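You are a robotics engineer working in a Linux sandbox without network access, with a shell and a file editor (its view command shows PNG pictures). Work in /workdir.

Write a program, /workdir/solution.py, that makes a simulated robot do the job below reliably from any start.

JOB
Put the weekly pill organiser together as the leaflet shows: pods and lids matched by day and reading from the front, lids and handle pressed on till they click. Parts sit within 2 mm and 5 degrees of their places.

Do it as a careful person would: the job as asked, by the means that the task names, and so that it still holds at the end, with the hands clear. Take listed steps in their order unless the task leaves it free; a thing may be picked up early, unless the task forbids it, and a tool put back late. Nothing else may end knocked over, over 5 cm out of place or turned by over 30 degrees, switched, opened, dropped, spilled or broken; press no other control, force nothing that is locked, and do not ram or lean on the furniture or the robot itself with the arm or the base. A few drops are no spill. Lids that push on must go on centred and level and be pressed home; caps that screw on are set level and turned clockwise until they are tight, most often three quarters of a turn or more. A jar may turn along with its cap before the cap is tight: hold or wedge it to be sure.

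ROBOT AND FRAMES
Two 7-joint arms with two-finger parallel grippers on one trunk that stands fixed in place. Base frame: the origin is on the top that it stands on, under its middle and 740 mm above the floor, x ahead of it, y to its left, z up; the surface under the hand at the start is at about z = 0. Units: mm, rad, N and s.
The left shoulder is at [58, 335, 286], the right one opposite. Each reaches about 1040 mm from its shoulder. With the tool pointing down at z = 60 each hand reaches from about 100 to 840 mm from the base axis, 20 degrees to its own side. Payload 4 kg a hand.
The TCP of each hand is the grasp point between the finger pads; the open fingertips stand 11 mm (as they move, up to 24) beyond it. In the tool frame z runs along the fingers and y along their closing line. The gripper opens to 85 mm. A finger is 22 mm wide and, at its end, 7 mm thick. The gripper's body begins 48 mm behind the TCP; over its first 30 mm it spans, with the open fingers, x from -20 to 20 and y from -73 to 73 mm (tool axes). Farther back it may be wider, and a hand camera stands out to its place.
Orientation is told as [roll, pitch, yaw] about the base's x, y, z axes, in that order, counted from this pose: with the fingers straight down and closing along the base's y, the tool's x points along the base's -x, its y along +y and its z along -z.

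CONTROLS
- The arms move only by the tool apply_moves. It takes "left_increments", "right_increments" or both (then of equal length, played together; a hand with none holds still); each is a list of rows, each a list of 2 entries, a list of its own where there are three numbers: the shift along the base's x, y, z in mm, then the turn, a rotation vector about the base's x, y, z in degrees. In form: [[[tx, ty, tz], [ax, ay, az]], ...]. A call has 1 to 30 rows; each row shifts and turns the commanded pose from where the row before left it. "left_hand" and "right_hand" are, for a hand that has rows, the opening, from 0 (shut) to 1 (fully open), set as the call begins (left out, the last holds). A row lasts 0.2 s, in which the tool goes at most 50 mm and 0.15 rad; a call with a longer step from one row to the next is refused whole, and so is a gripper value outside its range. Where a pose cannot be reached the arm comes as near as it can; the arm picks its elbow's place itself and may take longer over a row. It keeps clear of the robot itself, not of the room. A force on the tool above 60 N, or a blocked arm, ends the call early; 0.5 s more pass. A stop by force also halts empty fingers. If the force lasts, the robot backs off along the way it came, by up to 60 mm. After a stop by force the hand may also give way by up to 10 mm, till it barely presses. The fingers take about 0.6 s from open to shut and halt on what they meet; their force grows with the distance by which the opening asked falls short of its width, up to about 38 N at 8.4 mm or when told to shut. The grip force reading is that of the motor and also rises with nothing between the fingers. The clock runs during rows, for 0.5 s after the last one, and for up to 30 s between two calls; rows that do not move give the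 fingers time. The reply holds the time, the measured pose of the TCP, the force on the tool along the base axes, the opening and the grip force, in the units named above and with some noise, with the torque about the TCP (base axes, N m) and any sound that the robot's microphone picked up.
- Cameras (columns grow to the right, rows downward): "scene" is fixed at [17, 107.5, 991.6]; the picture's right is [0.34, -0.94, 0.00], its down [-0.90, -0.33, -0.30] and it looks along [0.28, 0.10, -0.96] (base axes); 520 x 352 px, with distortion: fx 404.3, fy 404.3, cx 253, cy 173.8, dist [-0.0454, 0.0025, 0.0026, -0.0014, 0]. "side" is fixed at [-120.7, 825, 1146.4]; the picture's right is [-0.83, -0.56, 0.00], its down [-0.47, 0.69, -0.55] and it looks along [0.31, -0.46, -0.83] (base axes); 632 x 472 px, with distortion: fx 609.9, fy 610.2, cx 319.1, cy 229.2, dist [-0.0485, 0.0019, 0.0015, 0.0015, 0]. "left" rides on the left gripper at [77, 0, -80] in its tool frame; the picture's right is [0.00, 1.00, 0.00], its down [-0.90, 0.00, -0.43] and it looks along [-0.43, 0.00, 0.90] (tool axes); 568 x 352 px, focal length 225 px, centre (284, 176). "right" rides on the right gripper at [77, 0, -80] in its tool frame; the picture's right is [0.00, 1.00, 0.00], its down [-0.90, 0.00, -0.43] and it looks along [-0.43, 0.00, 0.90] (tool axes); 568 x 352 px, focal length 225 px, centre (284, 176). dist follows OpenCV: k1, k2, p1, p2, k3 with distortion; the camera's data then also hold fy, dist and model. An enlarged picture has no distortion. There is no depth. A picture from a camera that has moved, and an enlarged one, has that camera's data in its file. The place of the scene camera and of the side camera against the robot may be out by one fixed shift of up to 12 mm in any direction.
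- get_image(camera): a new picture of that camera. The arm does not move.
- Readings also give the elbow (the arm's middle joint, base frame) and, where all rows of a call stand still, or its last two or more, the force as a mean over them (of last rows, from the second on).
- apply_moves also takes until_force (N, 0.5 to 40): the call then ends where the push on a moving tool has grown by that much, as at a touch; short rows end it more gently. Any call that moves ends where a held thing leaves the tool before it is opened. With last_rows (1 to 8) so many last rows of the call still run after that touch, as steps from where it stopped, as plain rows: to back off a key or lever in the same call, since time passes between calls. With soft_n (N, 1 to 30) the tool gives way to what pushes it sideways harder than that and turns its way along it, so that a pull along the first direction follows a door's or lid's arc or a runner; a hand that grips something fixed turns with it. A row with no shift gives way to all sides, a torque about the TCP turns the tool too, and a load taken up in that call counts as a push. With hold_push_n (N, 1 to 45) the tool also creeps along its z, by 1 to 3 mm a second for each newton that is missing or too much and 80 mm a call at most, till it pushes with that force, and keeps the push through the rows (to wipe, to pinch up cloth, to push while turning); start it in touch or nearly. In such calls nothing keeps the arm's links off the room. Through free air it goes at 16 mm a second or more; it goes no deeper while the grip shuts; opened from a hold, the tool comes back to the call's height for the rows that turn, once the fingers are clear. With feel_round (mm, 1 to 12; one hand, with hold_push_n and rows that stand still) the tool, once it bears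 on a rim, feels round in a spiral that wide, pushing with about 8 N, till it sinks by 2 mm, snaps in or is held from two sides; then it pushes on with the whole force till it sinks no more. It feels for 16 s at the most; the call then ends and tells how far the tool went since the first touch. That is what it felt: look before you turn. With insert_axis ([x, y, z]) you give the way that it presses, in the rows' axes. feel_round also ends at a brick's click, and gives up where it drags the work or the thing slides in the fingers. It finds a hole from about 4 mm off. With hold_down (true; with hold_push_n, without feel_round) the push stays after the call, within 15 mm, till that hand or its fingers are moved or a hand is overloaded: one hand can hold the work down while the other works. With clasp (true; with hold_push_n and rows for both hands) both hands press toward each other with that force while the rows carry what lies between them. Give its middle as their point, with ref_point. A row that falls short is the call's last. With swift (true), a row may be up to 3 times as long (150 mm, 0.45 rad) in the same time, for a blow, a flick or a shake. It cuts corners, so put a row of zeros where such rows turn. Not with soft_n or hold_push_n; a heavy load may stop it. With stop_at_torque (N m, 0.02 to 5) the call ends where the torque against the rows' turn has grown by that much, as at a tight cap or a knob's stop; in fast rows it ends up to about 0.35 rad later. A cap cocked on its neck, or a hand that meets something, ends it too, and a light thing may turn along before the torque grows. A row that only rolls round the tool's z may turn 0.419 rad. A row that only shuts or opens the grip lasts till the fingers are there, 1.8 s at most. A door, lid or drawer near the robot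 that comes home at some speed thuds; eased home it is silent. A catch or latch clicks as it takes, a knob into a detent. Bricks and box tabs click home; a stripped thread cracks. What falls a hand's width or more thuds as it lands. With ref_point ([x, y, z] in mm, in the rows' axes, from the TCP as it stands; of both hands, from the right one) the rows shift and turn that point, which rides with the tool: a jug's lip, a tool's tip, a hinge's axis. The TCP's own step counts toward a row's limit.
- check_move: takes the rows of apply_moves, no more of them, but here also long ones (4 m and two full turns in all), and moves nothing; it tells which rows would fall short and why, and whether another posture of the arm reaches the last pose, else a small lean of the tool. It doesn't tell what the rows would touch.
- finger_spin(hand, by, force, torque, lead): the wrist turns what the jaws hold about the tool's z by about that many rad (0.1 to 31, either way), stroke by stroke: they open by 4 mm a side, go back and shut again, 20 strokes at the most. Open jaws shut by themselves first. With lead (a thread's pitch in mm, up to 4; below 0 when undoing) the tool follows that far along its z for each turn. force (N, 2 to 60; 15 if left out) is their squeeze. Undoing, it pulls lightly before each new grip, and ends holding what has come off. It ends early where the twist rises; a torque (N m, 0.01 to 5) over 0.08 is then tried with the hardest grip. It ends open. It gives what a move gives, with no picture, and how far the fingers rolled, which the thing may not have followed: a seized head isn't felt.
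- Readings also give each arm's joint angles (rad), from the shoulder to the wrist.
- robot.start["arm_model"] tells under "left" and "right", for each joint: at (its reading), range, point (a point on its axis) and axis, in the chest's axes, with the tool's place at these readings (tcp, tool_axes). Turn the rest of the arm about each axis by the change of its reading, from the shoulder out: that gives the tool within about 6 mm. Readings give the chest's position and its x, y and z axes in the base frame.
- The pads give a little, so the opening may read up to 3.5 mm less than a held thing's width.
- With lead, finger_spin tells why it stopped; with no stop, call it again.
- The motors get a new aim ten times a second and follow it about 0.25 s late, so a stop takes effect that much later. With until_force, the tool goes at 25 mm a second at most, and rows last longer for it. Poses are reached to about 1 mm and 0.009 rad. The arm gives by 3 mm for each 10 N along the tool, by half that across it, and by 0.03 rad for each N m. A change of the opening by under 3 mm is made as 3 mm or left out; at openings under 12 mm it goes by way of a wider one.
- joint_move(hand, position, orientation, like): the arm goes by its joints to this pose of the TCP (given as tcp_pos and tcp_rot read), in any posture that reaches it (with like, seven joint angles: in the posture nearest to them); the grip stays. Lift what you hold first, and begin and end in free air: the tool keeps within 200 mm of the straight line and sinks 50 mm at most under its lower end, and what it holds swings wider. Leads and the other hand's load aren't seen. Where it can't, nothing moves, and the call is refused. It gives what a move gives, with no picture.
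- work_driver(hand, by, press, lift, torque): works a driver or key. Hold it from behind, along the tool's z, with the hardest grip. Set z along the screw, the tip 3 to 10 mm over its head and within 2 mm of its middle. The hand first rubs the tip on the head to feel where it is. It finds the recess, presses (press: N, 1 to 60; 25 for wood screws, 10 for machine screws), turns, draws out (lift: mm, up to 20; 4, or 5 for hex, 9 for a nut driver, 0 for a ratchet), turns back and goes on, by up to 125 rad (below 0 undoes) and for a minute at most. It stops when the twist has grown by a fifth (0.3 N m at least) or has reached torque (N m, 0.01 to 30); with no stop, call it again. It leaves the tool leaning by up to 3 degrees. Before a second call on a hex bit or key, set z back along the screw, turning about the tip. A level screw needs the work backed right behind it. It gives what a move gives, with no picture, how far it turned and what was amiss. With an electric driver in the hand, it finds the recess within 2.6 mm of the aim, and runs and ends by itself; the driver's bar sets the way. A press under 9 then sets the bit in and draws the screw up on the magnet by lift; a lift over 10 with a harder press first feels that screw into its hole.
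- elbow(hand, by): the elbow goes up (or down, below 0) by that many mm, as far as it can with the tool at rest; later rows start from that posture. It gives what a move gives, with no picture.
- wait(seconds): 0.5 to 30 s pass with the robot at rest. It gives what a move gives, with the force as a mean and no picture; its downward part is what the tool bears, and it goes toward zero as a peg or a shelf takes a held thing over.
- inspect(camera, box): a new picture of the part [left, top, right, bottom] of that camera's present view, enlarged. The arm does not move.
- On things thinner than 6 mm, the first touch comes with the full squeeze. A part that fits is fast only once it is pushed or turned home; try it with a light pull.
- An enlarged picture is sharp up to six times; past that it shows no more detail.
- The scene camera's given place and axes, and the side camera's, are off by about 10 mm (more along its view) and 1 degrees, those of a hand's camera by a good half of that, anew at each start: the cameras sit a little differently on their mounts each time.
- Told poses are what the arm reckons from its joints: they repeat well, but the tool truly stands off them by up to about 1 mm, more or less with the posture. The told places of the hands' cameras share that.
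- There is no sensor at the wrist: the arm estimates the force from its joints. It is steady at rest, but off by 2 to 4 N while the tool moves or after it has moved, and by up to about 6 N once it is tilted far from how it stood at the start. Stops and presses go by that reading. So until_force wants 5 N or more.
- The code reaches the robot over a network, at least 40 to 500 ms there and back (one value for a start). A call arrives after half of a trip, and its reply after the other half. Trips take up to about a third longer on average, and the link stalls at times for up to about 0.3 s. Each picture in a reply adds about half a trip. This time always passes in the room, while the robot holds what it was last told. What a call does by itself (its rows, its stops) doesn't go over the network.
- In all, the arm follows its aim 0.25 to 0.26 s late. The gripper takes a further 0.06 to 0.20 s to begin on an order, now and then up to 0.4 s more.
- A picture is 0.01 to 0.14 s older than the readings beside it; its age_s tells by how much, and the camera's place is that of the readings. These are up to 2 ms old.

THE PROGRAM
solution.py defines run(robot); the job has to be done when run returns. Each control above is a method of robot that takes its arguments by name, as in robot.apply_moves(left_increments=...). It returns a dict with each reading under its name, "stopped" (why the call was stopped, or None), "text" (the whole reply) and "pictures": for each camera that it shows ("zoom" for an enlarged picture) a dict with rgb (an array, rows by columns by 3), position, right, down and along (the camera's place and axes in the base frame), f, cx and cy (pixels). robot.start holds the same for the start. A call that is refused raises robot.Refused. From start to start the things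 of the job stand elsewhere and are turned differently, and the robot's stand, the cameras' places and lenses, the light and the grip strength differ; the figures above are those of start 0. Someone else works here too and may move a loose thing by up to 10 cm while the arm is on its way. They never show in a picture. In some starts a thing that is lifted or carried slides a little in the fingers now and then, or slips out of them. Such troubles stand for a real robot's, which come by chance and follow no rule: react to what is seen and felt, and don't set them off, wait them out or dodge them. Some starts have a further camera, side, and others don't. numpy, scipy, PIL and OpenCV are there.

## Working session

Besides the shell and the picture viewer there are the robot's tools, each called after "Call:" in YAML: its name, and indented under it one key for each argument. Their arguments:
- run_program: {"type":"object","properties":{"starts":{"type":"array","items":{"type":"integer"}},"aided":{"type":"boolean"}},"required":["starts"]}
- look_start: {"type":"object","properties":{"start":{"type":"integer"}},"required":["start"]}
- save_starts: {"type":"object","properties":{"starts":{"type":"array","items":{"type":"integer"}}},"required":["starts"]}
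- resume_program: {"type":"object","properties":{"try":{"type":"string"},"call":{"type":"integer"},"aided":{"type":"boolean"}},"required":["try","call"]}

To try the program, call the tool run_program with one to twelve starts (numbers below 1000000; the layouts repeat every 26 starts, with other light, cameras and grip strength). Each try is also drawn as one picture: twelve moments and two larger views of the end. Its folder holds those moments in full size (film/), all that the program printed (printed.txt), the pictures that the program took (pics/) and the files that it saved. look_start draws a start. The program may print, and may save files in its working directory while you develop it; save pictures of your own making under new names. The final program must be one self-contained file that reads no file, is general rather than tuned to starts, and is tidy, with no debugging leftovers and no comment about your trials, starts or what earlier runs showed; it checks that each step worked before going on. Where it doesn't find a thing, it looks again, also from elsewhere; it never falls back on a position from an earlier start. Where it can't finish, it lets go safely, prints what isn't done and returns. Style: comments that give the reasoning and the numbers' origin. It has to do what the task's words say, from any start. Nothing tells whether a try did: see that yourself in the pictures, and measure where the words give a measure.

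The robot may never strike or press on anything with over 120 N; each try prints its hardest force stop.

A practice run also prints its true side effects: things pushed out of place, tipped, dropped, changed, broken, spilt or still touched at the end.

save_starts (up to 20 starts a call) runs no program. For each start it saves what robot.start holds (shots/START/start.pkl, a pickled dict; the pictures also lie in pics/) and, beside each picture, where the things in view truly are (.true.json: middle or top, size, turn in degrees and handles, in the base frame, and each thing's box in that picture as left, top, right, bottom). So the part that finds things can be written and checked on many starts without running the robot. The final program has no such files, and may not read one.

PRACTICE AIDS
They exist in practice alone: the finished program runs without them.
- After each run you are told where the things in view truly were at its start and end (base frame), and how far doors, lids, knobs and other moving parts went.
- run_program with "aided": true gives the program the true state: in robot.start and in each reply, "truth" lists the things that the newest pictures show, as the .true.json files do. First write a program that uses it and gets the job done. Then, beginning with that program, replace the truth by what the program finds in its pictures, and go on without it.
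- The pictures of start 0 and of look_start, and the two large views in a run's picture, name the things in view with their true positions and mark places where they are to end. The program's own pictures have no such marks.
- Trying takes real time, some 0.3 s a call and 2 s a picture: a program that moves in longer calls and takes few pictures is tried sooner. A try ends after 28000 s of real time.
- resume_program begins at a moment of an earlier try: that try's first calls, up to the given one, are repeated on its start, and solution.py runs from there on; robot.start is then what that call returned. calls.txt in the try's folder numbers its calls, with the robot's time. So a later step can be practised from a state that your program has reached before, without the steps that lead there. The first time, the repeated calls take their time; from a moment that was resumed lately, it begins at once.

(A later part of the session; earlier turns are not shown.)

```bash
cd /workdir; sed -n 900,1380p solution.py
```

```text
               for top in tops if top is not None]
    alike = sum(a @ b > 0.7 for a, b in itertools.combinations(details, 2))
    return agreement * (alike >= 3), probe.pose


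def stray_colour(part, view, things, pixels):
    """Follows the pixels' rays to the table.

    Gives their ends, the share of the way that is free of known things, how much they have
    the part's colour, and whether its twin or label would give them that colour anyway.
    """
    ends = view.on_plane(pixels, 0)
    free, expected = view.sees(ends).astype(float), np.zeros(len(ends), bool)
    for thing in things:
        free = np.minimum(free, first_hit(thing.pose, thing.boxes, view.eye, ends))
        if thing.kind == "caddy" or thing.day == part.day:
            alike = [LABELS[part.day]] if thing.kind == "caddy" else thing.boxes
            expected |= np.isfinite(first_hit(thing.pose, alike, view.eye, ends, 1))
    return ends, free, likeness(part, sample(view.chroma, pixels, False)), expected


def stray_share(part, views, things, points):
    """How much of the part's colour, unaccounted for, two pictures show round each point."""
    shares = []
    for view in views:
        pixels = np.argwhere(likeness(part, view.chroma) > 0.3)[:, ::-1]
        _, free, own, expected = stray_colour(part, view, things, pixels)
        image = np.zeros(view.rgb.shape[:2])
        image[pixels[:, 1], pixels[:, 0]] = own * (free > 0) * np.where(expected, 0.15, 1)
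        image = cv2.GaussianBlur(image, (0, 0), 9 * view.focal / view.eye[2])
        pixels = view.project(points)
        shares.append(sample(image, pixels, False) * view.frames(pixels))
    return np.sort(shares, 0)[:-1].sum(0)


def find_fallen(part, centre, views, things):
    """The pose of a pod or lid that lies anyhow near the centre, as (agreement, pose).

    A random search covers its colour in all the pictures; then its edges are fitted.
    """
    disc = grid(*[np.arange(-44, 45, 2.2)] * 2).reshape(-1, 2)
    disc = disc[np.hypot(*disc.T) < 44]
    rays = [(np.tile(view.eye, (len(disc), 1)),
             *stray_colour(part, view, things, view.project(centre) + disc * view.scale_at(centre)))
            for view in views]
    eyes, ends, free, own, expected = map(np.concatenate, zip(*rays))
    gain = np.minimum(2 * own - 1, ~expected) / len(views)
    cells = centre + grid(*[np.arange(-60, 61, 2)] * 3)
    near = [thing for thing in things if thing.distance(centre) < 50]
    gaps = np.min([cells[..., 2]] + [thing.distance(cells) for thing in near], 0)
    hull, rng = skin(part.boxes, 4), np.random.default_rng(0)

    def rated(position, rotation):
        """It has to rest on something, and pass through nothing."""
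        pose = frame(position - rotation @ part.middle, rotation)
        index = (apply(pose, hull) - cells[0, 0, 0]) / 2
        apart = ndimage.map_coordinates(gaps, index.T, order=1, mode="nearest")
        covered = first_hit(pose, part.boxes, eyes, ends) < free
        cost = 5 * abs(apart.min()) + np.maximum(-apart, 0).sum() - gain[covered].sum()
        return cost, position, rotation

    def searched(axes):
        """The best pose among those that are turned about these axes only."""
        rotations = Rotation.from_quat(rng.normal(size=(500 * sum(axes), 4)) * (*axes, 1))
        tries = [rated(centre + rng.normal(size=3) * 10, r) for r in rotations.as_matrix()]
        for count, size in ((24, 6), (10, 3), (5, 1.5), (3, 0.7)):
            tries = cheapest(tries)[:count]
            for i in list(range(count)) * (400 * sum(axes) // count):
                step = rng.normal(size=6) * size * (rng.random(6) < 0.5)
                _, position, rotation = tries[i]
                nudged = rated(position + step[:3], turn(step[3:] * axes / 20) @ rotation)
                tries[i] = cheapest([tries[i], nudged])[0]
        _, position, rotation = cheapest(tries)[0]
        return frame(position - rotation @ part.middle, rotation)

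    # Rolled over, it has nearly or just the same outline; only its top has any detail.
    tumbled, axis = searched((1, 1, 1)), frame(part.boxes[0].mean(0))
    poses = [tumbled @ axis @ frame(rotation=turn(roll * DEG * Y)) @ inverse(axis)
             for roll in range(0, 360, 90 if part.kind == "pod" else 180)]
    probe, places = Part(part.kind, part.day), []
    for pose in poses + [searched((0, 0, 1))]:  # often it lands upright, as it left the fingers
        probe.pose = pose
        agreement = fit_fallen(probe, views, things, 4)
        detail = np.log2(detail_on_top(probe, views, things) / PLAIN)
        places.append((agreement + 0.1 * np.clip(detail, -2, 1), probe.pose))
    return max(places, key=lambda place: place[0])


# ---------------------------------------------------------------- free space

@lru_cache
def hand_points(opening):
    """Points on the hand in the tool's frame, and the gap that each is to keep."""
    boxes = finger_boxes(opening)
    fingers = np.r_[skin(boxes[:4], 7.5), skin(boxes[4:6], 14)]
    wrist = skin([WRIST], 24)
    wrist[:, :2] = 46 * unit(wrist[:, :2])
    bulk = np.r_[skin([boxes[6], HAND_CAMERA], 19), wrist]
    return np.r_[fingers, bulk], np.r_[np.full(len(fingers), 1.5), np.full(len(bulk), 5)]


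def trunk_distance(points):
    """Distance from the robot's fixed parts, of which the columns and the foot are round."""
    gaps = [box_distance(block, points) for block in TRUNK]
    for i, block in enumerate(TRUNK[:3]):
        radius = np.linalg.norm((points - block.mean(0))[..., :2], axis=-1)
        gaps[i] = np.maximum(gaps[i], radius - np.ptp(block[:, 0]) / 2)
    return np.min(gaps, 0)


class Room:
    """Whatever else stands on the table, as a map of heights.

    A column of space counts as taken up to where the table has been seen through it.
    """

    CELL = 10

    def __init__(self):
        # The leaflet, the tallest thing on the table, ends below the top layer.
        self.cells = grid(np.arange(-250, 900, self.CELL), np.arange(-950, 950, self.CELL),
                          np.arange(5, 280, self.CELL)).astype(np.float32)
        self.taken = np.ones(self.cells.shape[:3], bool)
        self.fields = None

    def keep(self, which):
        self.taken[self.taken] = which
        self.taken = np.logical_and.accumulate(self.taken, 2)
        self.fields = None

    def carve(self, view, doubt=0):
        """Frees what a picture sees through; its aim may be off by `doubt` pixels."""
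        mask = view.table_mask()
        if doubt:
            mask = ndimage.binary_erosion(mask, iterations=doubt)
        pixels = view.project(self.cells[self.taken])
        self.keep(~(view.frames(pixels) & sample(mask, pixels, False)))

    def explain(self, distance, rim=14):
        """Frees the cells that a known thing accounts for, with its blurred or shaded rim."""
        self.keep(distance(self.cells[self.taken]) > rim)

    def distances(self):
        """Each cell's distance from what is taken, and from the table's edge."""
        def depth(inside):
            edt = ndimage.distance_transform_edt
            return (edt(inside) - edt(~inside) - 0.5) * self.CELL

        labels, _ = ndimage.label(self.taken, np.ones((3, 3, 3)))
        specks = (np.bincount(labels.ravel()) <= 5)[labels]
        table = np.zeros(labels.shape[:2], np.uint8)
        seen = np.argwhere(~self.taken[..., 0])[:, ::-1].astype(np.int32)
        cv2.fillConvexPoly(table, cv2.convexHull(seen), 1)
        return depth(~self.taken | specks), depth(table > 0)

    def distance(self, points):
        """Distance from what is taken; a wall may stand wherever the table ends."""
        self.fields = self.fields or self.distances()
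        index = ((points - self.cells[0, 0, 0]) / self.CELL).T
        thing, wall = (ndimage.map_coordinates(field, index[:field.ndim], order=1, mode="nearest")
                       for field in self.fields)
        above = points[:, 2] - self.cells[0, 0, -1, 2]
        return np.minimum(np.maximum(thing, above), wall - 15)


# ---------------------------------------------------------------------- arms

DOWN = np.diag([-1.0, 1.0, -1.0])  # the tool's axes at roll = pitch = yaw = 0
ROW_SHIFT, ROW_TURN, MAX_ROWS = 45, 0.14, 30  # just inside the limits of apply_moves
STILL = [[0.0, 0.0, 0.0], [0.0, 0.0, 0.0]]
# Shoulder to wrist: the elbow folds to 243 mm and stretches to 735 mm.
REACH = (255, 712)
LAST_JOINT_END = 175 * DEG


def upright(x, y, z, yaw):
    """The tool pointing down."""
    return frame((x, y, z), turn(yaw * Z) @ DOWN)


def lean_and_yaw(pose):
    """Splits the tool's orientation into a yaw and the lean that follows it."""
    axis = np.cross(-Z, pose[:3, 2])
    lean = unit(axis) * np.arctan2(np.linalg.norm(axis), -pose[2, 2])
    return lean, yaw_of(turn(-lean) @ pose[:3, :3] @ DOWN)


def rows_along(poses, step=ROW_SHIFT, angle=ROW_TURN):
    """The rows that lead from the first pose through the others."""
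    rows = []
    for a, b in zip(poses, poses[1:]):
        shift, spin = b[:3, 3] - a[:3, 3], rotvec_of(b[:3, :3] @ a[:3, :3].T)
        n = int(np.ceil(max(np.linalg.norm(shift) / step, np.linalg.norm(spin) / angle) - 1e-4))
        rows += [[(shift / n).tolist(), (spin / n / DEG).tolist()] for _ in range(n)]
    return rows


class Arm:
    """One arm: its readings, its commanded pose and its reach."""

    def __init__(self, robot, readings, name):
        self.robot, self.readings, self.name = robot, readings, name
        model = robot.start["arm_model"][name]
        chest = frame(readings["chest position"], np.array(readings["chest axes"]).T)
        joints = apply(chest, model["point"])
        self.shoulder = np.r_[joints[0, :2], joints[1, 2]]
        self.side = np.sign(self.shoulder[1])
        self.upper = np.linalg.norm(joints[3] - joints[1])
        self.fore = np.linalg.norm(joints[5] - joints[3])
        self.hand = np.linalg.norm(apply(chest, model["tcp"]) - joints[5])
        upright_third = turn(-model["at"][1] * np.array(model["axis"][1])) @ model["axis"][2]
        self.third_axis = float(np.sign(upright_third @ model["axis"][0]))
        self.last_axis = np.sign(np.dot(model["axis"][6], model["tool_axes"][2]))
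        self.aim = self.pose  # rows add to the commanded pose, not to the measured one
        self.camera = Camera()
        self.first_view = View(robot.start["pictures"][name], self.camera, self)
        self.load = None  # the part in the fingers
        self.span = 0.0  # the opening with which they took it
        self.snaps = 0  # how many the microphone has picked up, less the pops that undid one

    @property
    def pose(self):
        angles = self.readings[self.name + "_tcp_rot"]
        return frame(self.readings[self.name + "_tcp_pos"],
                     Rotation.from_euler("xyz", angles).as_matrix() @ DOWN)

    @property
    def opening(self):
        return self.readings[self.name + "_width"]

    def wrist(self, pose):
        """The wrist's centre, counted from the shoulder."""
        return pose[:3, 3] - self.hand * pose[:3, 2] - self.shoulder

    def elbow(self, pose):
        """The elbow at its highest, counted from the shoulder."""
        wrist = self.wrist(pose)
        span = np.clip(np.linalg.norm(wrist), *REACH)
        ahead = unit(wrist)
        along = (self.upper ** 2 - self.fore ** 2 + span ** 2) / (2 * span)
        return along * ahead + np.sqrt(self.upper ** 2 - along ** 2) * unit(Z - ahead[2] * ahead)

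    def twist(self, pose):
        """The last joint's angle with the elbow up; 0 with the camera outward."""
        forearm = pose[:3, :3].T @ (self.wrist(pose) - self.elbow(pose))
        return np.arctan2(forearm[1], forearm[0])

    def reaches(self, pose, spare=7 * DEG):
        """Whether a pose is in reach, with some twist to spare for corrections."""
        return (REACH[0] <= np.linalg.norm(self.wrist(pose)) <= REACH[1]
                and abs(self.twist(pose)) <= LAST_JOINT_END - spare)

    def drawn_in(self, pose):
        """The pose, shifted level toward or away from the shoulder till it is in reach."""
        wrist = self.wrist(pose)
        radius = np.hypot(*wrist[:2])
        limits = np.sqrt(np.maximum(np.square(REACH) - wrist[2] ** 2, 120 ** 2)) + (0.1, -0.1)
        return shifted(pose, unit(wrist * (1, 1, 0)) * (np.clip(radius, *limits) - radius))

    def sweep(self, start, goal):
        """Poses from start to goal that stay in reach and never overwind the wrist."""
        (lean0, yaw0), (lean1, yaw1) = lean_and_yaw(start), lean_and_yaw(goal)
        bearing0, bearing1 = (np.arctan2(*self.wrist(p)[1::-1]) for p in (start, goal))
        # With the elbow swung aside the twist can pass half a turn; the joint tells which way.
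        joint = -self.last_axis * self.readings[self.name + "_joint angles"][6]
        twist0 = joint + wrap(self.twist(start) - joint)
        rough = self.twist(goal) - twist0 + bearing1 - bearing0
        spin = rough + wrap(yaw1 - yaw0 - rough)
        shift = goal[:3, 3] - start[:3, 3]
        n = int(max(np.linalg.norm(shift) / ROW_SHIFT,
                    np.hypot(spin, np.linalg.norm(lean1 - lean0)) / ROW_TURN) * 1.15) + 1
        poses = []
        for s in np.arange(1, n) / n:
            lean = turn(lean0 + s * (lean1 - lean0))
            pose = self.drawn_in(frame(start[:3, 3] + s * shift, lean @ DOWN))
            detour = np.arctan2(*self.wrist(pose)[1::-1]) - bearing0 - s * (bearing1 - bearing0)
            poses.append(pose @ flat(0, 0, 0, -(yaw0 + s * spin + detour)))
        return poses + [goal]

    def allows(self, poses):
        """Asks the robot whether it can follow the poses, clear of itself."""
        if len(poses) > MAX_ROWS:
            poses = [poses[i] for i in np.linspace(0, len(poses) - 3, MAX_ROWS - 2, dtype=int)
                     ] + poses[-2:]
        rows = rows_along([self.aim] + poses, 1000, np.pi) or [STILL]
        try:
            reply = self.robot.check_move(**{self.name + "_increments": rows})
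        except self.robot.Refused:
            return False
        return "would fall short" not in reply["text"]

    def play(self, rows, **options):
        """Runs rows, keeps track of the commanded pose and returns the last reply."""
        for first in range(0, len(rows), MAX_ROWS):
            batch = rows[first:first + MAX_ROWS]
            reply = self.robot.apply_moves(**{self.name + "_increments": batch}, **options)
            self.readings.update(reply)
            for sounds in re.findall("heard:(.*)", reply["text"]):
                self.snaps += len(re.findall("snap|click", sounds)) - sounds.count("pop")
            for shift, spin in batch:
                self.aim = frame(self.aim[:3, 3] + shift,
                                 turn(np.array(spin) * DEG) @ self.aim[:3, :3])
            cut = reply["stopped"] or "out of reach" in reply["text"]
            if "on the row's line" in reply["text"]:
                way = unit(np.array(batch[0][0]))
                self.aim = shifted(self.aim, way * (way @ (self.pose - self.aim)[:3, 3]))
            elif cut or "hold_push_n" in options:
                self.aim = self.pose
            if self.load and ("left the tool" in reply["text"] or self.opening < self.span - 5):
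                part, self.load = self.load, None
                part.lose()
                raise Trouble(f"the {part.name} slipped out of the fingers")
            if cut:
                break
        return reply

    def follow(self, *legs, step=ROW_SHIFT):
        """Moves through free air along lists of poses; a rest after each keeps the corner."""
        rows, end = [], self.aim
        for leg in legs:
            moves, end = rows_along([end] + leg, step), leg[-1]
            rows += moves + [STILL] * bool(moves)
        reply = self.play(rows or [STILL])
        distance, angle = gap(self.pose, end)
        if distance > 1.2 or angle > 0.012:  # more than the arm's own scatter
            self.aim = self.pose
        if reply["stopped"]:
            raise Trouble(reply["stopped"])
        if distance > 6 or angle > 3 * DEG:
            raise FellShort(f"the {self.name} hand fell {distance:.0f} mm short")

    def back_off(self, by, step=ROW_SHIFT):
        """Moves off the work. A press leaves the commanded pose up to 20 mm under the true one."""
        goal = shifted(self.aim, by)
        reply = self.play(rows_along([self.aim, goal], step) + [STILL])
        if reply["stopped"]:
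            raise Trouble(reply["stopped"])
        if gap(self.pose, goal)[0] > 1.2:
            self.aim = self.pose
            self.play(rows_along([self.aim, goal]) + [STILL])

    def lower(self, goal):
        """Goes slowly down to a pose or onto something; returns the height left over."""
        for _ in range(4):  # the estimated force can jump in free air, so a touch is tried twice
            before = self.pose[2, 3]
            reply = self.play(rows_along([self.aim, goal], 3) or [STILL], until_force=7)
            left = self.pose[2, 3] - goal[2, 3]
            if not reply["stopped"] or left < 1.5 or before - self.pose[2, 3] < 1.5:
                break
        return left

    def press(self, force, **options):
        """Pushes straight down; 1.6 s lets the force build up."""
        self.play([STILL] * 8, hold_push_n=force, insert_axis=[0, 0, -1], **options)

    def set_opening(self, width):
        self.play([STILL], **{self.name + "_hand": float(np.clip(width / 85, 0, 1))})

    def keep_elbow_up(self):
        """The elbow drifts aside over many moves, and the reach with it."""
        sag = self.shoulder[2] + self.elbow(self.pose)[2] - self.readings[self.name + "_elbow"][2]
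        if sag > 35:
            with suppress(self.robot.Refused):
                self.readings.update(self.robot.elbow(hand=self.name, by=float(sag)))
                self.aim = self.pose

    def unwind(self):
        """With the upper arm upright, joints 1 and 3 share an axis and can trade their angles."""
        joints = self.readings[self.name + "_joint angles"]
        if abs(joints[2]) > 0.4:
            like = [joints[0] + self.third_axis * joints[2], 0, 0, joints[3], 0, *joints[5:]]
            with suppress(self.robot.Refused):
                self.readings.update(self.robot.joint_move(
                    hand=self.name, position=self.readings[self.name + "_tcp_pos"],
                    orientation=self.readings[self.name + "_tcp_rot"], like=like))
                self.aim = self.pose

    def view_from(self, pose):
        return self.first_view.moved(pose, self.opening)

    def look(self, at=None):
        """Takes a picture, enlarged round the points if some are given."""
        if at is None:
            return View(self.robot.get_image(camera=self.name)["pictures"][self.name],
                        self.camera, self)
        view = self.view_from(self.pose)
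        pixels = view.project(at)
        size = view.size * np.clip(((np.ptp(pixels, axis=0) + 16) / view.size).max(), 1 / 5, 1)
        low = np.clip((pixels.min(0) + pixels.max(0) - size) / 2, 0, view.size - size)
        window = np.r_[low, low + size].astype(int).tolist()
        reply = self.robot.inspect(camera=self.name, box=window)
        return View(reply["pictures"]["zoom"], self.camera, self)


# ------------------------------------------------------------ getting about

HIGH = 330  # the height at which a hand clears everything on the table
TRAVEL_GAP = 8  # kept on top of the hand's own margins while it moves sideways


class Bench:
    """What is known about the table, and moves that keep clear of it."""

    def __init__(self, robot):
        self.robot = robot
        readings = dict(robot.start)
        self.arms = [Arm(robot, readings, name) for name in ("left", "right")]
        self.active = None  # the arm for which the other has made way
        self.caddy = Part("caddy")
        self.parts = [Part(kind, day) for kind in ("pod", "lid") for day in range(7)]
        self.parts.append(Part("handle"))
        self.room = Room()

    def things(self, but=None):
        """The parts whose place is known."""
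        return [p for p in [self.caddy] + self.parts if not p.in_doubt and p is not but]

    def free_around(self, points, but=None):
        """Each point's distance from the nearest obstacle."""
        gaps = np.minimum(self.room.distance(points), trunk_distance(points) - 3)
        low = points[:, 2] < 120
        for thing in self.things(but):
            if but is None or thing.carrier is not but:
                extra = 3 if thing.kind == "handle" else 0  # the lightest touch tips it over
                gaps[low] = np.minimum(gaps[low], thing.distance(points[low]) - extra)
        return gaps

    def clearance(self, poses, opening, load=None, but=None):
        """The least gap that the hand and its load have to spare at these poses."""
        points, margins = hand_points(round(opening))
        if load:
            carried = apply(load.local, skin(load.boxes, 9))
            points, margins = np.r_[points, carried], np.r_[margins, np.zeros(len(carried))]
        cloud = np.concatenate([apply(pose, points) for pose in poses])
        gaps = np.minimum(self.free_around(cloud, load or but), cloud[:, 2] + 1)
        return (gaps - np.tile(margins, len(poses))).min()

    def route(self, arm, goal, then=()):
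        """The legs up, across and down to a goal from which the arm can go on, or None.

        The lowest way is taken, so that a part that slips doesn't fall far.
        """
        def spare(poses):
            return self.clearance(poses, arm.opening, arm.load)

        def climb(pose, height, slant):
            way = pose[:3, 2] / pose[2, 2] if slant else Z
            rise = max(height - pose[2, 3], 0)
            top = arm.drawn_in(shifted(pose, Z * rise + (way - Z) * min(rise, 110)))
            return [shifted(pose, s * (top - pose)[:3, 3])
                    for s in np.linspace(0, 1, int(rise / 20) + 2)]

        ends = arm.aim, goal
        floors = [min(0, spare([end])) - 1 for end in ends]
        need = min(TRAVEL_GAP, spare(climb(arm.aim, HIGH, False)[-1:]) - 1)
        leaning = min(-end[2, 2] for end in ends) < np.cos(5 * DEG)
        height, ceiling = min(end[2, 3] for end in ends), HIGH + 90
        while height <= ceiling:
            step = 15 if height < 150 else 30
            for slant in (False, True)[:1 + leaning]:
                up, down = (climb(end, height, slant) for end in ends)
                if (not arm.reaches(down[-1], 2 * DEG)
                        or spare(up) < floors[0] or spare(down) < floors[1]):
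                    continue
                across = arm.sweep(up[-1], down[-1])
                halves = [shifted(a, (b - a)[:3, 3] / 2) for a, b in zip(up[-1:] + across, across)]
                if spare(across + halves + up[-1:]) >= need:
                    if arm.allows([up[-1], *across, goal, *then]):
                        return up[-1:], across, [goal]
                    step = 70
            height += step
        return None

    def go_to(self, arm, goal):
        """Takes a hand to a pose; tells whether it got there."""
        for _ in range(2):  # on a long way the elbow may end up elsewhere than in the check
            if not (legs := self.route(arm, goal)):
                break
            try:
                arm.follow(*legs)
            except FellShort:
```

```bash
cd /workdir; sed -n 1380,1800p solution.py
```

```text
            except FellShort:
                legs = None
            arm.keep_elbow_up()
            if legs:
                return True
        return False

    def go_to_first(self, arm, poses):
        """Goes to the first of the poses that can be reached; tells whether there was one."""
        clear = (pose for pose in poses if arm.reaches(pose)
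                 and self.clearance([pose], arm.opening, arm.load) >= TRAVEL_GAP)
        return any(self.go_to(arm, pose) for pose in itertools.islice(clear, 30))

    def travel(self, arm, goal):
        if not self.go_to(arm, goal):
            raise Trouble(f"the {arm.name} hand has no clear way")

    def station(self, arm, x, y):
        """Takes a hand high above the table, as near to a spot as it can get."""
        spots = grid(np.arange(-100, 600, 50), np.arange(-800, 801, 50), [HIGH]).reshape(-1, 3)
        spots = spots[np.argsort(np.hypot(spots[:, 0] - x, spots[:, 1] - y))]
        return self.go_to_first(arm, (
            upright(*spot, np.arctan2(inward[1], inward[0]))
            for spot, inward in zip(spots, arm.shoulder - spots) if np.hypot(*inward[:2]) > 230))

    def park(self, arm):
        """Swings a hand outward, to 310 mm from its shoulder, where the upper arm is upright."""
        bearings = arm.side * np.arange(80, -60, -10) * DEG
        if self.go_to_first(arm, (flat(*arm.shoulder[:2], 0, bearing) @ upright(310, 0, HIGH, np.pi)
                                  for bearing in bearings)):
            arm.unwind()
        else:
            self.station(arm, 100, arm.side * 700)

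    def engage(self, arm):
        """Moves the other arm out of the way."""
        if self.active is not arm:
            self.arms.sort(key=lambda other: other is not arm)
            self.park(self.arms[1])
            self.active = arm

    def face(self, arm, points, height, wanted=lambda view: True, but=None):
        """Takes the camera to a place that shows the points; tells whether there is one."""
        self.engage(arm)
        middle, here, options = points.mean(0), arm.aim, []
        for yaw, dx, dy, z in itertools.product(
                np.arange(12) * 30 * DEG, (50, -10, -80, -170), (0, 70, -70, 140, -140, 230, -230),
                (height, min(height + 90, HIGH))):
            pose = upright(*middle[:2], z, yaw) @ frame((-dx, -dy, 0))
            distance, angle = gap(here, pose)
            cost = (np.hypot(dx - 30, dy) + 1.5 * z + 0.3 * distance + 40 * angle
                    + 15 * abs(arm.twist(pose)))
            options.append((cost, pose))
        views = (arm.view_from(pose) for _, pose in sorted(options, key=lambda option: option[0])
                 if arm.reaches(pose))
        return self.go_to_first(arm, (
            view.fingers[0] for view in views
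            if wanted(view) and view.frames(view.project(points), 15).all()
            and view.sees(points, self.things(but)).all()))


# ------------------------------------------------------------- choosing grips

FINGER_ROOM = 10  # the fingers open this much wider than the part, or half that in a tight spot
# tool: its pose in the part's frame. up: the part's axis that is up when it is put down.
Grip = namedtuple("Grip", "tool width cost up room", defaults=[FINGER_ROOM])
Plan = namedtuple("Plan", "part arm grip spot")  # spot: a pose on the table, or None for the seat

PADS = 18 * Z  # where the pads bear on a part, in the tool's frame
APPROACH = 40  # the last picture is taken this far above a grip or a seat
# How far the pads reach down a part: those on a pod must end above the caddy, those on
# a lid above the pod, and the handle's bar goes well inside them.
BITE = {"caddy": 12, "pod": 12, "lid": 6.7, "handle": 16}
NO_ROLL = 500  # the cost of a grip that leaves a fallen part lying as it does: a last resort


def grips_of(part, up):
    """Yields the ways to take a part between two opposite faces, with that axis of it up.

    Costs are in degrees of lean.
    """
    longest = nearest_axis(np.ptp(part.bounds, axis=0))
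    pad = grid(np.linspace(-11, 11, 23), [0], np.linspace(-36, 0, 37)).reshape(-1, 3)
    for closing, lean in itertools.product((X, Y, Z, -X, -Y, -Z),
                                           (0, 12, -12, 24, -24, 35, -35, 45, -45)):
        if closing @ up:
            continue
        side = np.cross(closing, up)
        rotation = turn(lean * DEG * closing) @ np.c_[-side, closing, -up]
        # Leaning 45 degrees one way and then the other, the hand rolls a part a quarter over.
        next_up = np.sign(lean) * side
        rolls = abs(lean) == 45 and (next_up[2] == 1 or up[2] == -1 and closing @ longest != 0)
        blocks, bite = part.boxes[:1], BITE[part.kind]
        if rolls and part.kind == "handle":
            blocks = part.boxes[1:]
        if closing[2] and part.kind == "lid":  # on its edge, it is held by its top and its plug
            blocks, bite = [part.bounds], 12
        for block in blocks:
            size, middle = np.ptp(block, axis=0), block.mean(0)
            width, height = size @ np.abs(closing), size @ np.abs(up)
            if width + FINGER_ROOM > 85:
                continue
            face = (pad + Z * tip_reach(width)) @ rotation.T
            if rolls:  # the pads end just above the table, before and after
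                shift = sum(way * (2 - size @ np.abs(way) / 2 - (face @ way).min())
                            for way in (up, next_up))
                # With its camera underneath, the hand needs a lot of bare table to put it down.
                yield Grip(frame(middle + shift, rotation), width,
                           100 * (rotation[:, 0] @ next_up < 0), next_up)
                continue
            shift = up * (height / 2 - bite - (face @ up).min())
            bearing = face[np.abs((face + shift) @ up) < height / 2].mean(0)
            for offset in (0, 60, -60, 120, -120) if part.kind == "caddy" else (0,):
                yield Grip(frame(middle + shift + side * (offset - bearing @ side), rotation),
                           width, abs(lean) + abs(offset) / 10 + NO_ROLL * (up[2] < 1), up)


def hold_of(arm, grip):
    """What grips that differ only in their lean have in common."""
    return arm.name, *nearest_axis(grip.tool[:3, 1])


def way_in(tool):
    """The direction nearest to straight up in which the pads slide off a part."""
    return unit(Z - tool[2, 1] * tool[:3, 1])


class Planner:
    """Chooses the arm and grip for a part, and a stop on the table if no one grip will do."""

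    def __init__(self, bench, part):
        self.bench, self.part = bench, part
        self.seat = bench.caddy.pose @ part.seat
        self.gaps, self.verdicts = {}, {}

    def cost(self, arm, grip, place):
        """How awkward a grip is with the part at a place; inf if it is ruled out."""
        tool = place @ grip.tool
        poses = [shifted(tool, way_in(tool) * rise) for rise in (0, 15, APPROACH)]
        if not (arm.reaches(tool) and arm.reaches(poses[-1])):
            return np.inf
        if (key := (tool.tobytes(), grip.room)) not in self.gaps:
            self.gaps[key] = self.bench.clearance(poses, grip.width + grip.room, but=self.part)
        if (spare := self.gaps[key]) < -1:
            return np.inf
        span = np.linalg.norm(arm.wrist(tool))
        return (3 * max(0, 5 - spare) + 40 * max(0, -spare) + 0.3 * max(0, REACH[0] + 15 - span)
                + 0.25 * arm.twist(tool) ** 4 + 30 * abs(tool[2, 1])
                + 60 * (self.part.failures[hold_of(arm, grip)] > 1))  # once may be chance

    def confirmed(self, arm, grip, place):
        """Whether the robot itself finds the grip possible, with the other arm aside."""
        goal = place @ grip.tool
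        key = arm.name, goal.tobytes()
        if key not in self.verdicts:
            self.bench.engage(arm)
            legs = self.bench.route(arm, shifted(goal, way_in(goal) * APPROACH), [goal])
            self.verdicts[key] = bool(legs)
        return self.verdicts[key]

    def spots(self, away_from):
        """Some free spots on the table, roomy and near the part's way."""
        points = grid(np.arange(60, 600, 15), np.arange(-660, 661, 15), [12]).reshape(-1, 3)
        room = self.bench.free_around(points, self.part)
        if away_from is not None:
            room[np.linalg.norm(points - away_from, axis=1) < 130] = 0
        detour = sum(np.linalg.norm(points - p[:3, 3], axis=1) for p in (self.part.pose, self.seat))
        spans = [np.linalg.norm((points - arm.shoulder)[:, :2], axis=1) for arm in self.bench.arms]
        shared = (np.min(spans, 0) > REACH[0]) & (np.max(spans, 0) < REACH[1] - 20)
        ample = 70 if self.part.up[2] == 1 else 170  # for fingers, or for a hand that leans
        score = np.where(room > 42, 8 * np.minimum(room, ample) - detour + 400 * shared, -np.inf)
        for _ in range(8):
            if score.max() > -np.inf:
                spot = points[score.argmax()]
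                score[np.linalg.norm(points - spot, axis=1) < 50] = -np.inf
                yield spot

    def room_at(self, place):
        """The gap round the part at a place, wherever it isn't already."""
        points = apply(place, skin([self.part.bounds], 9))
        gaps = self.bench.free_around(points, self.part)
        return gaps[self.part.distance(points) > 1].min(initial=99)

    def cost_of_taking(self, arm, grip, pose):
        return self.cost(arm, grip, pose) + 3 * (arm is not self.bench.active)

    @cached_property
    def takes(self):
        """The best ways to pick the part up, as (cost, arm, grip)."""
        part = self.part
        if (arm := part.carrier) in self.bench.arms:
            return [(0, arm, Grip(inverse(part.local), arm.opening, 0, part.up))]
        grips = [grip for up in (X, Y, Z, -X, -Y, -Z) if part.pose[2, :3] @ up > 0.45
                 for grip in grips_of(part, up)]
        if not part.lies_flat:  # the pads may meet it a little askew: they square it as they shut
            cants = [frame(PADS, turn(angle * DEG * X)) @ frame(-PADS) for angle in (12, -12)]
            grips += [grip._replace(tool=grip.tool @ cant, cost=grip.cost + 50)
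                      for grip in grips for cant in cants]
        else:
            grips += [grip._replace(room=FINGER_ROOM / 2, cost=grip.cost + 50) for grip in grips]
        options = [(self.cost_of_taking(arm, grip, part.pose) + grip.cost / 2, arm, grip)
                   for arm in self.bench.arms for grip in grips]
        possible = (take for take in cheapest(options) if self.confirmed(*take[1:], part.pose))
        return list(itertools.islice(possible, 2 if part.stands else 5))

    def to_table(self, onward=None, away_from=None):
        """A plan that leaves the part on a free spot, where an onward arm and grip can take it.

        One that won't be upright yet goes where it can be rolled on.
        """
        options = []
        for rank, spot in enumerate(self.spots(away_from)):
            here = []
            for (cost, arm, grip), yaw in itertools.product(self.takes, np.arange(12) * 30 * DEG):
                place = self.part.grounded(flat(*spot, yaw) @ frame(rotation=levelling(grip.up)))
                if onward and self.cost(*onward, place) > 15 or self.room_at(place) < 12:
                    continue
                cost += 5 * rank + self.cost(arm, grip, place)
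                ways = [onward or (arm, grip)]
                if grip.up[2] < 1 and cost < np.inf:
                    ways = [(other, roll) for roll in grips_of(self.part, grip.up)
                            if not roll.up @ grip.up for other in self.bench.arms]
                    if grip.cost < NO_ROLL:  # a roll is progress even if a plain carry must follow
                        ways.append((arm, grip._replace(cost=100)))
                here += [(cost + self.cost(*way, place) + way[1].cost, arm, grip, way, place)
                         for way in ways]
            options += cheapest(here)[:3]
        for _, arm, grip, way, place in cheapest(options):
            if self.confirmed(arm, grip, place) and self.confirmed(*way, place):
                return Plan(self.part, arm, grip, place)
        return None

    @cached_property
    def puts(self):
        """The ways to hold the part at its seat, as (cost, arm, grip)."""
        # Between their neighbours, pods and lids can only be held by their ends.
        return cheapest((self.cost(arm, grip, self.seat) + grip.cost, arm, grip)
                        for arm in self.bench.arms for grip in grips_of(self.part, Z)
                        if abs(grip.tool[1, 1]) > 0.9)

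    def seat_is_open(self):
        return any(self.confirmed(arm, grip, self.seat) for _, arm, grip in self.puts)

    def to_seat(self):
        """A plan that takes the part to its seat, or to a stop on the way there."""
        poses, stop_cost = [self.part.pose], 30
        if self.part.kind == "handle":  # it fits either way round, and easily topples at a stop
            poses, stop_cost = poses + [poses[0] @ HALF_TURN], 100
        options = [(put + self.cost_of_taking(arm, grip, pose), arm, grip, pose)
                   for put, arm, grip in self.puts for pose in poses]
        options += [(put + stop_cost, arm, grip, None) for put, arm, grip in self.puts]
        for _, arm, grip, pose in cheapest(options):
            if not self.confirmed(arm, grip, self.seat):
                continue
            if pose is None and (plan := self.to_table((arm, grip))):
                return plan
            if pose is not None and self.confirmed(arm, grip, pose):
                self.part.pose = pose
                return Plan(self.part, arm, grip, None)
        return None

    def to_clear(self, place):
        """A plan that puts aside the loose part nearest to a place, out of the fingers' way."""
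        hull = apply(place, skin(self.part.boxes, 9))
        loose = [p for p in self.bench.parts if p is not self.part and p.carrier is None]
        for distance, other in cheapest((p.distance(hull).min(), p) for p in loose):
            if distance < 60 and (plan := Planner(self.bench, other).to_table(None, place[:3, 3])):
                return plan
        return None

    def to_slide(self, room_with):
        """A plan that slides the caddy to where room_with(its pose) is largest."""
        start, options = self.part.pose, []
        for bearing in np.arange(24) * 15 * DEG:
            for distance in (12, 24, 36):  # with its creep under presses, that stays under 5 cm
                place = shifted(start, distance * turn(bearing * Z)[:, 0])
                if self.room_at(place) < 5:
                    break
                options.append((room_with(start) - room_with(place), place))
        for (loss, place), (_, arm, grip) in itertools.product(cheapest(options), self.takes):
            if (loss < -5 and self.cost(arm, grip, place) < np.inf
                    and self.confirmed(arm, grip, place)):
                return Plan(self.part, arm, grip, place)
        return None


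# -------------------------------------------------------------------- the job

# Where each hand looks from (y to its own side): first, and when something is missing.
SURVEY = ((220, 570), (540, 400), (560, 80), (230, 130))
FURTHER = ((400, -100), (100, 80), (520, 250), (420, 650), (50, 620))
SURE = 0.6  # the agreement from which a fit counts; wrong places reach about 0.5
# Stopped this high above its seat, a part stands on the rim; inside it stops at 0 to 1.5 mm.
RIM = {"pod": 5, "lid": 2.8, "handle": 6}
PRESS = {"pod": 10, "lid": 28, "handle": 38}  # push fits take up to 24 N
# The shift along the caddy for each attempt in one grip. No picture shows whether the
# handle has slid lengthwise in the fingers; its slots catch it from 2 mm.
ATTEMPTS = {"pod": (0, 0, 0), "lid": (0,), "handle": (0, 4, -4, 8, -8)}


class Job(Bench):
    """Finds the parts and puts them together."""

    surveyed = False

    def tour(self, spots):
        """Yields pictures from high above these spots, by either hand."""
        for arm in list(self.arms):
            self.engage(arm)
            for x, y in spots:
                if self.station(arm, x, arm.side * y):
                    yield arm.look()

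    def survey(self):
        """Maps the table, calibrates the hand cameras and finds the parts."""
        overhead = Camera()
        views = [arm.first_view for arm in self.arms]
        # Uncalibrated, the scene camera may be 30 mm off on the table, a hand's 15 mm.
        self.room.carve(View(self.robot.start["pictures"]["scene"], overhead), 12)
        for view in views:
            self.room.carve(view, 8)
        self.room.explain(trunk_distance, 35)
        for spots in (SURVEY, FURTHER):
            for view in self.tour(spots):
                views.append(view)
                self.room.carve(view, 8)
            for arm in self.arms:
                calibrate(arm.camera, views, self.caddy)
            if self.caddy.local is not None:
                break
        else:
            raise Trouble("the caddy is nowhere to be seen")
        for arm in list(self.arms):
            views += self.circle_caddy(arm, (190, 140, 190))
            self.room.carve(View(self.robot.get_image(camera="scene")["pictures"]["scene"],
                                 overhead), 12)
            if calibrate(arm.camera, views, self.caddy) < 2:
                raise Trouble(f"the {arm.name} camera can't be calibrated on the caddy")
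        for view in views:
            self.room.carve(view)
        self.room.explain(self.caddy.distance)
        for part in self.parts[-1:] + self.parts[:-1]:  # tall things first: they hide low ones
            self.find(part, views[2:])
        for part in self.parts[-1:] + self.parts[:-1]:
            if part.in_doubt:
                self.seek(part)
        any(self.gauge(arm, self.parts[-1]) for arm in list(self.arms))
        for arm in list(self.arms):  # with the handle's place known, the hands may come lower
            calibrate(arm.camera, views + self.circle_caddy(arm, (75, 75, 75)), self.caddy)
        self.surveyed = True

    def circle_caddy(self, arm, heights):
        """Pictures of the caddy with the hand turned in different directions.

        The camera's mounting error turns with the hand and the caddy doesn't.
        """
        views = []

        def new(view):
            return all(gap(view.told, other.told)[1] > 80 * DEG for other in views)

        labels = apply(self.caddy.pose, [label.mean(0) for label in LABELS[2:5]])
        for height in heights:
            if self.face(arm, labels, height, new, self.caddy):
                views.append(arm.look())
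        return views

    def find(self, part, views):
        """Searches whole pictures for a part that is the right way up on the table."""
        finder = {"caddy": find_caddy, "handle": find_handle}.get(part.kind, find_coloured)
        return self.adopt(part, finder(part, views, self.things(part)))

    def adopt(self, part, places):
        """Settles on the best of a part's possible places, if any is good enough."""
        # Of things that look alike, the one nearest to the work is the part.
        near = self.caddy.pose if part.local is None else part.pose
        places = cheapest((gap(pose, near)[0] / 1200 - agreement, pose)
                          for agreement, pose in places if agreement > SURE)
        if places:
            part.pose, part.in_doubt = places[0][1], False
            self.room.explain(part.distance)
        return bool(places)

    def track(self, part, views, sizes=STANDING, reach=4):
        """Refines a part's pose if the pictures show it about there; gives the agreement, or 0."""
        before = part.pose
        if part.carrier is None and part.lies_flat:
            part.pose = part.grounded(before)
        shaded = part.carrier is not None  # pads and neighbours spoil some of its edges
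        agreement = fit(part, views, self.things(), sizes, reach)
        if agreement > SURE - 0.05 - 0.1 * shaded:
            return agreement
        part.pose = before
        return 0

    def gauge(self, arm, handle):
        """Measures a standing handle by its ends, from above its middle; tells whether it could.

        From afar the ends blur into the legs, and one end alone reads up to 3 mm off.
        """
        def amidships(view):
            return abs(apply(inverse(handle.pose), view.eye)[0]) < 70

        for height in (170, 210) if handle.stands else ():
            ends = apply(handle.pose, [(-142, 0, 60), (142, 0, 60)])
            if not self.face(arm, ends + 10 * Z, height, amidships, handle):
                break
            views = [arm.look(end + corners(box(35, 30, 0))) for end in ends]
            if not self.track(handle, views, SIDEWAYS, 8):
                break
            low, high = (bar_end(handle, view, side) for view, side in zip(views, (-1, 1)))
            if abs(high - low - 282) < 7:  # its rounded ends read 1 mm short each
                handle.pose = handle.pose @ flat((low + high) / 2, 0)
                handle.was_read = True
                return True
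        return False

    def search(self, part):
        """Yields pictures from where the hand is, round a part's last place, then all over."""
        yield self.active.look()
        eyes = []
```

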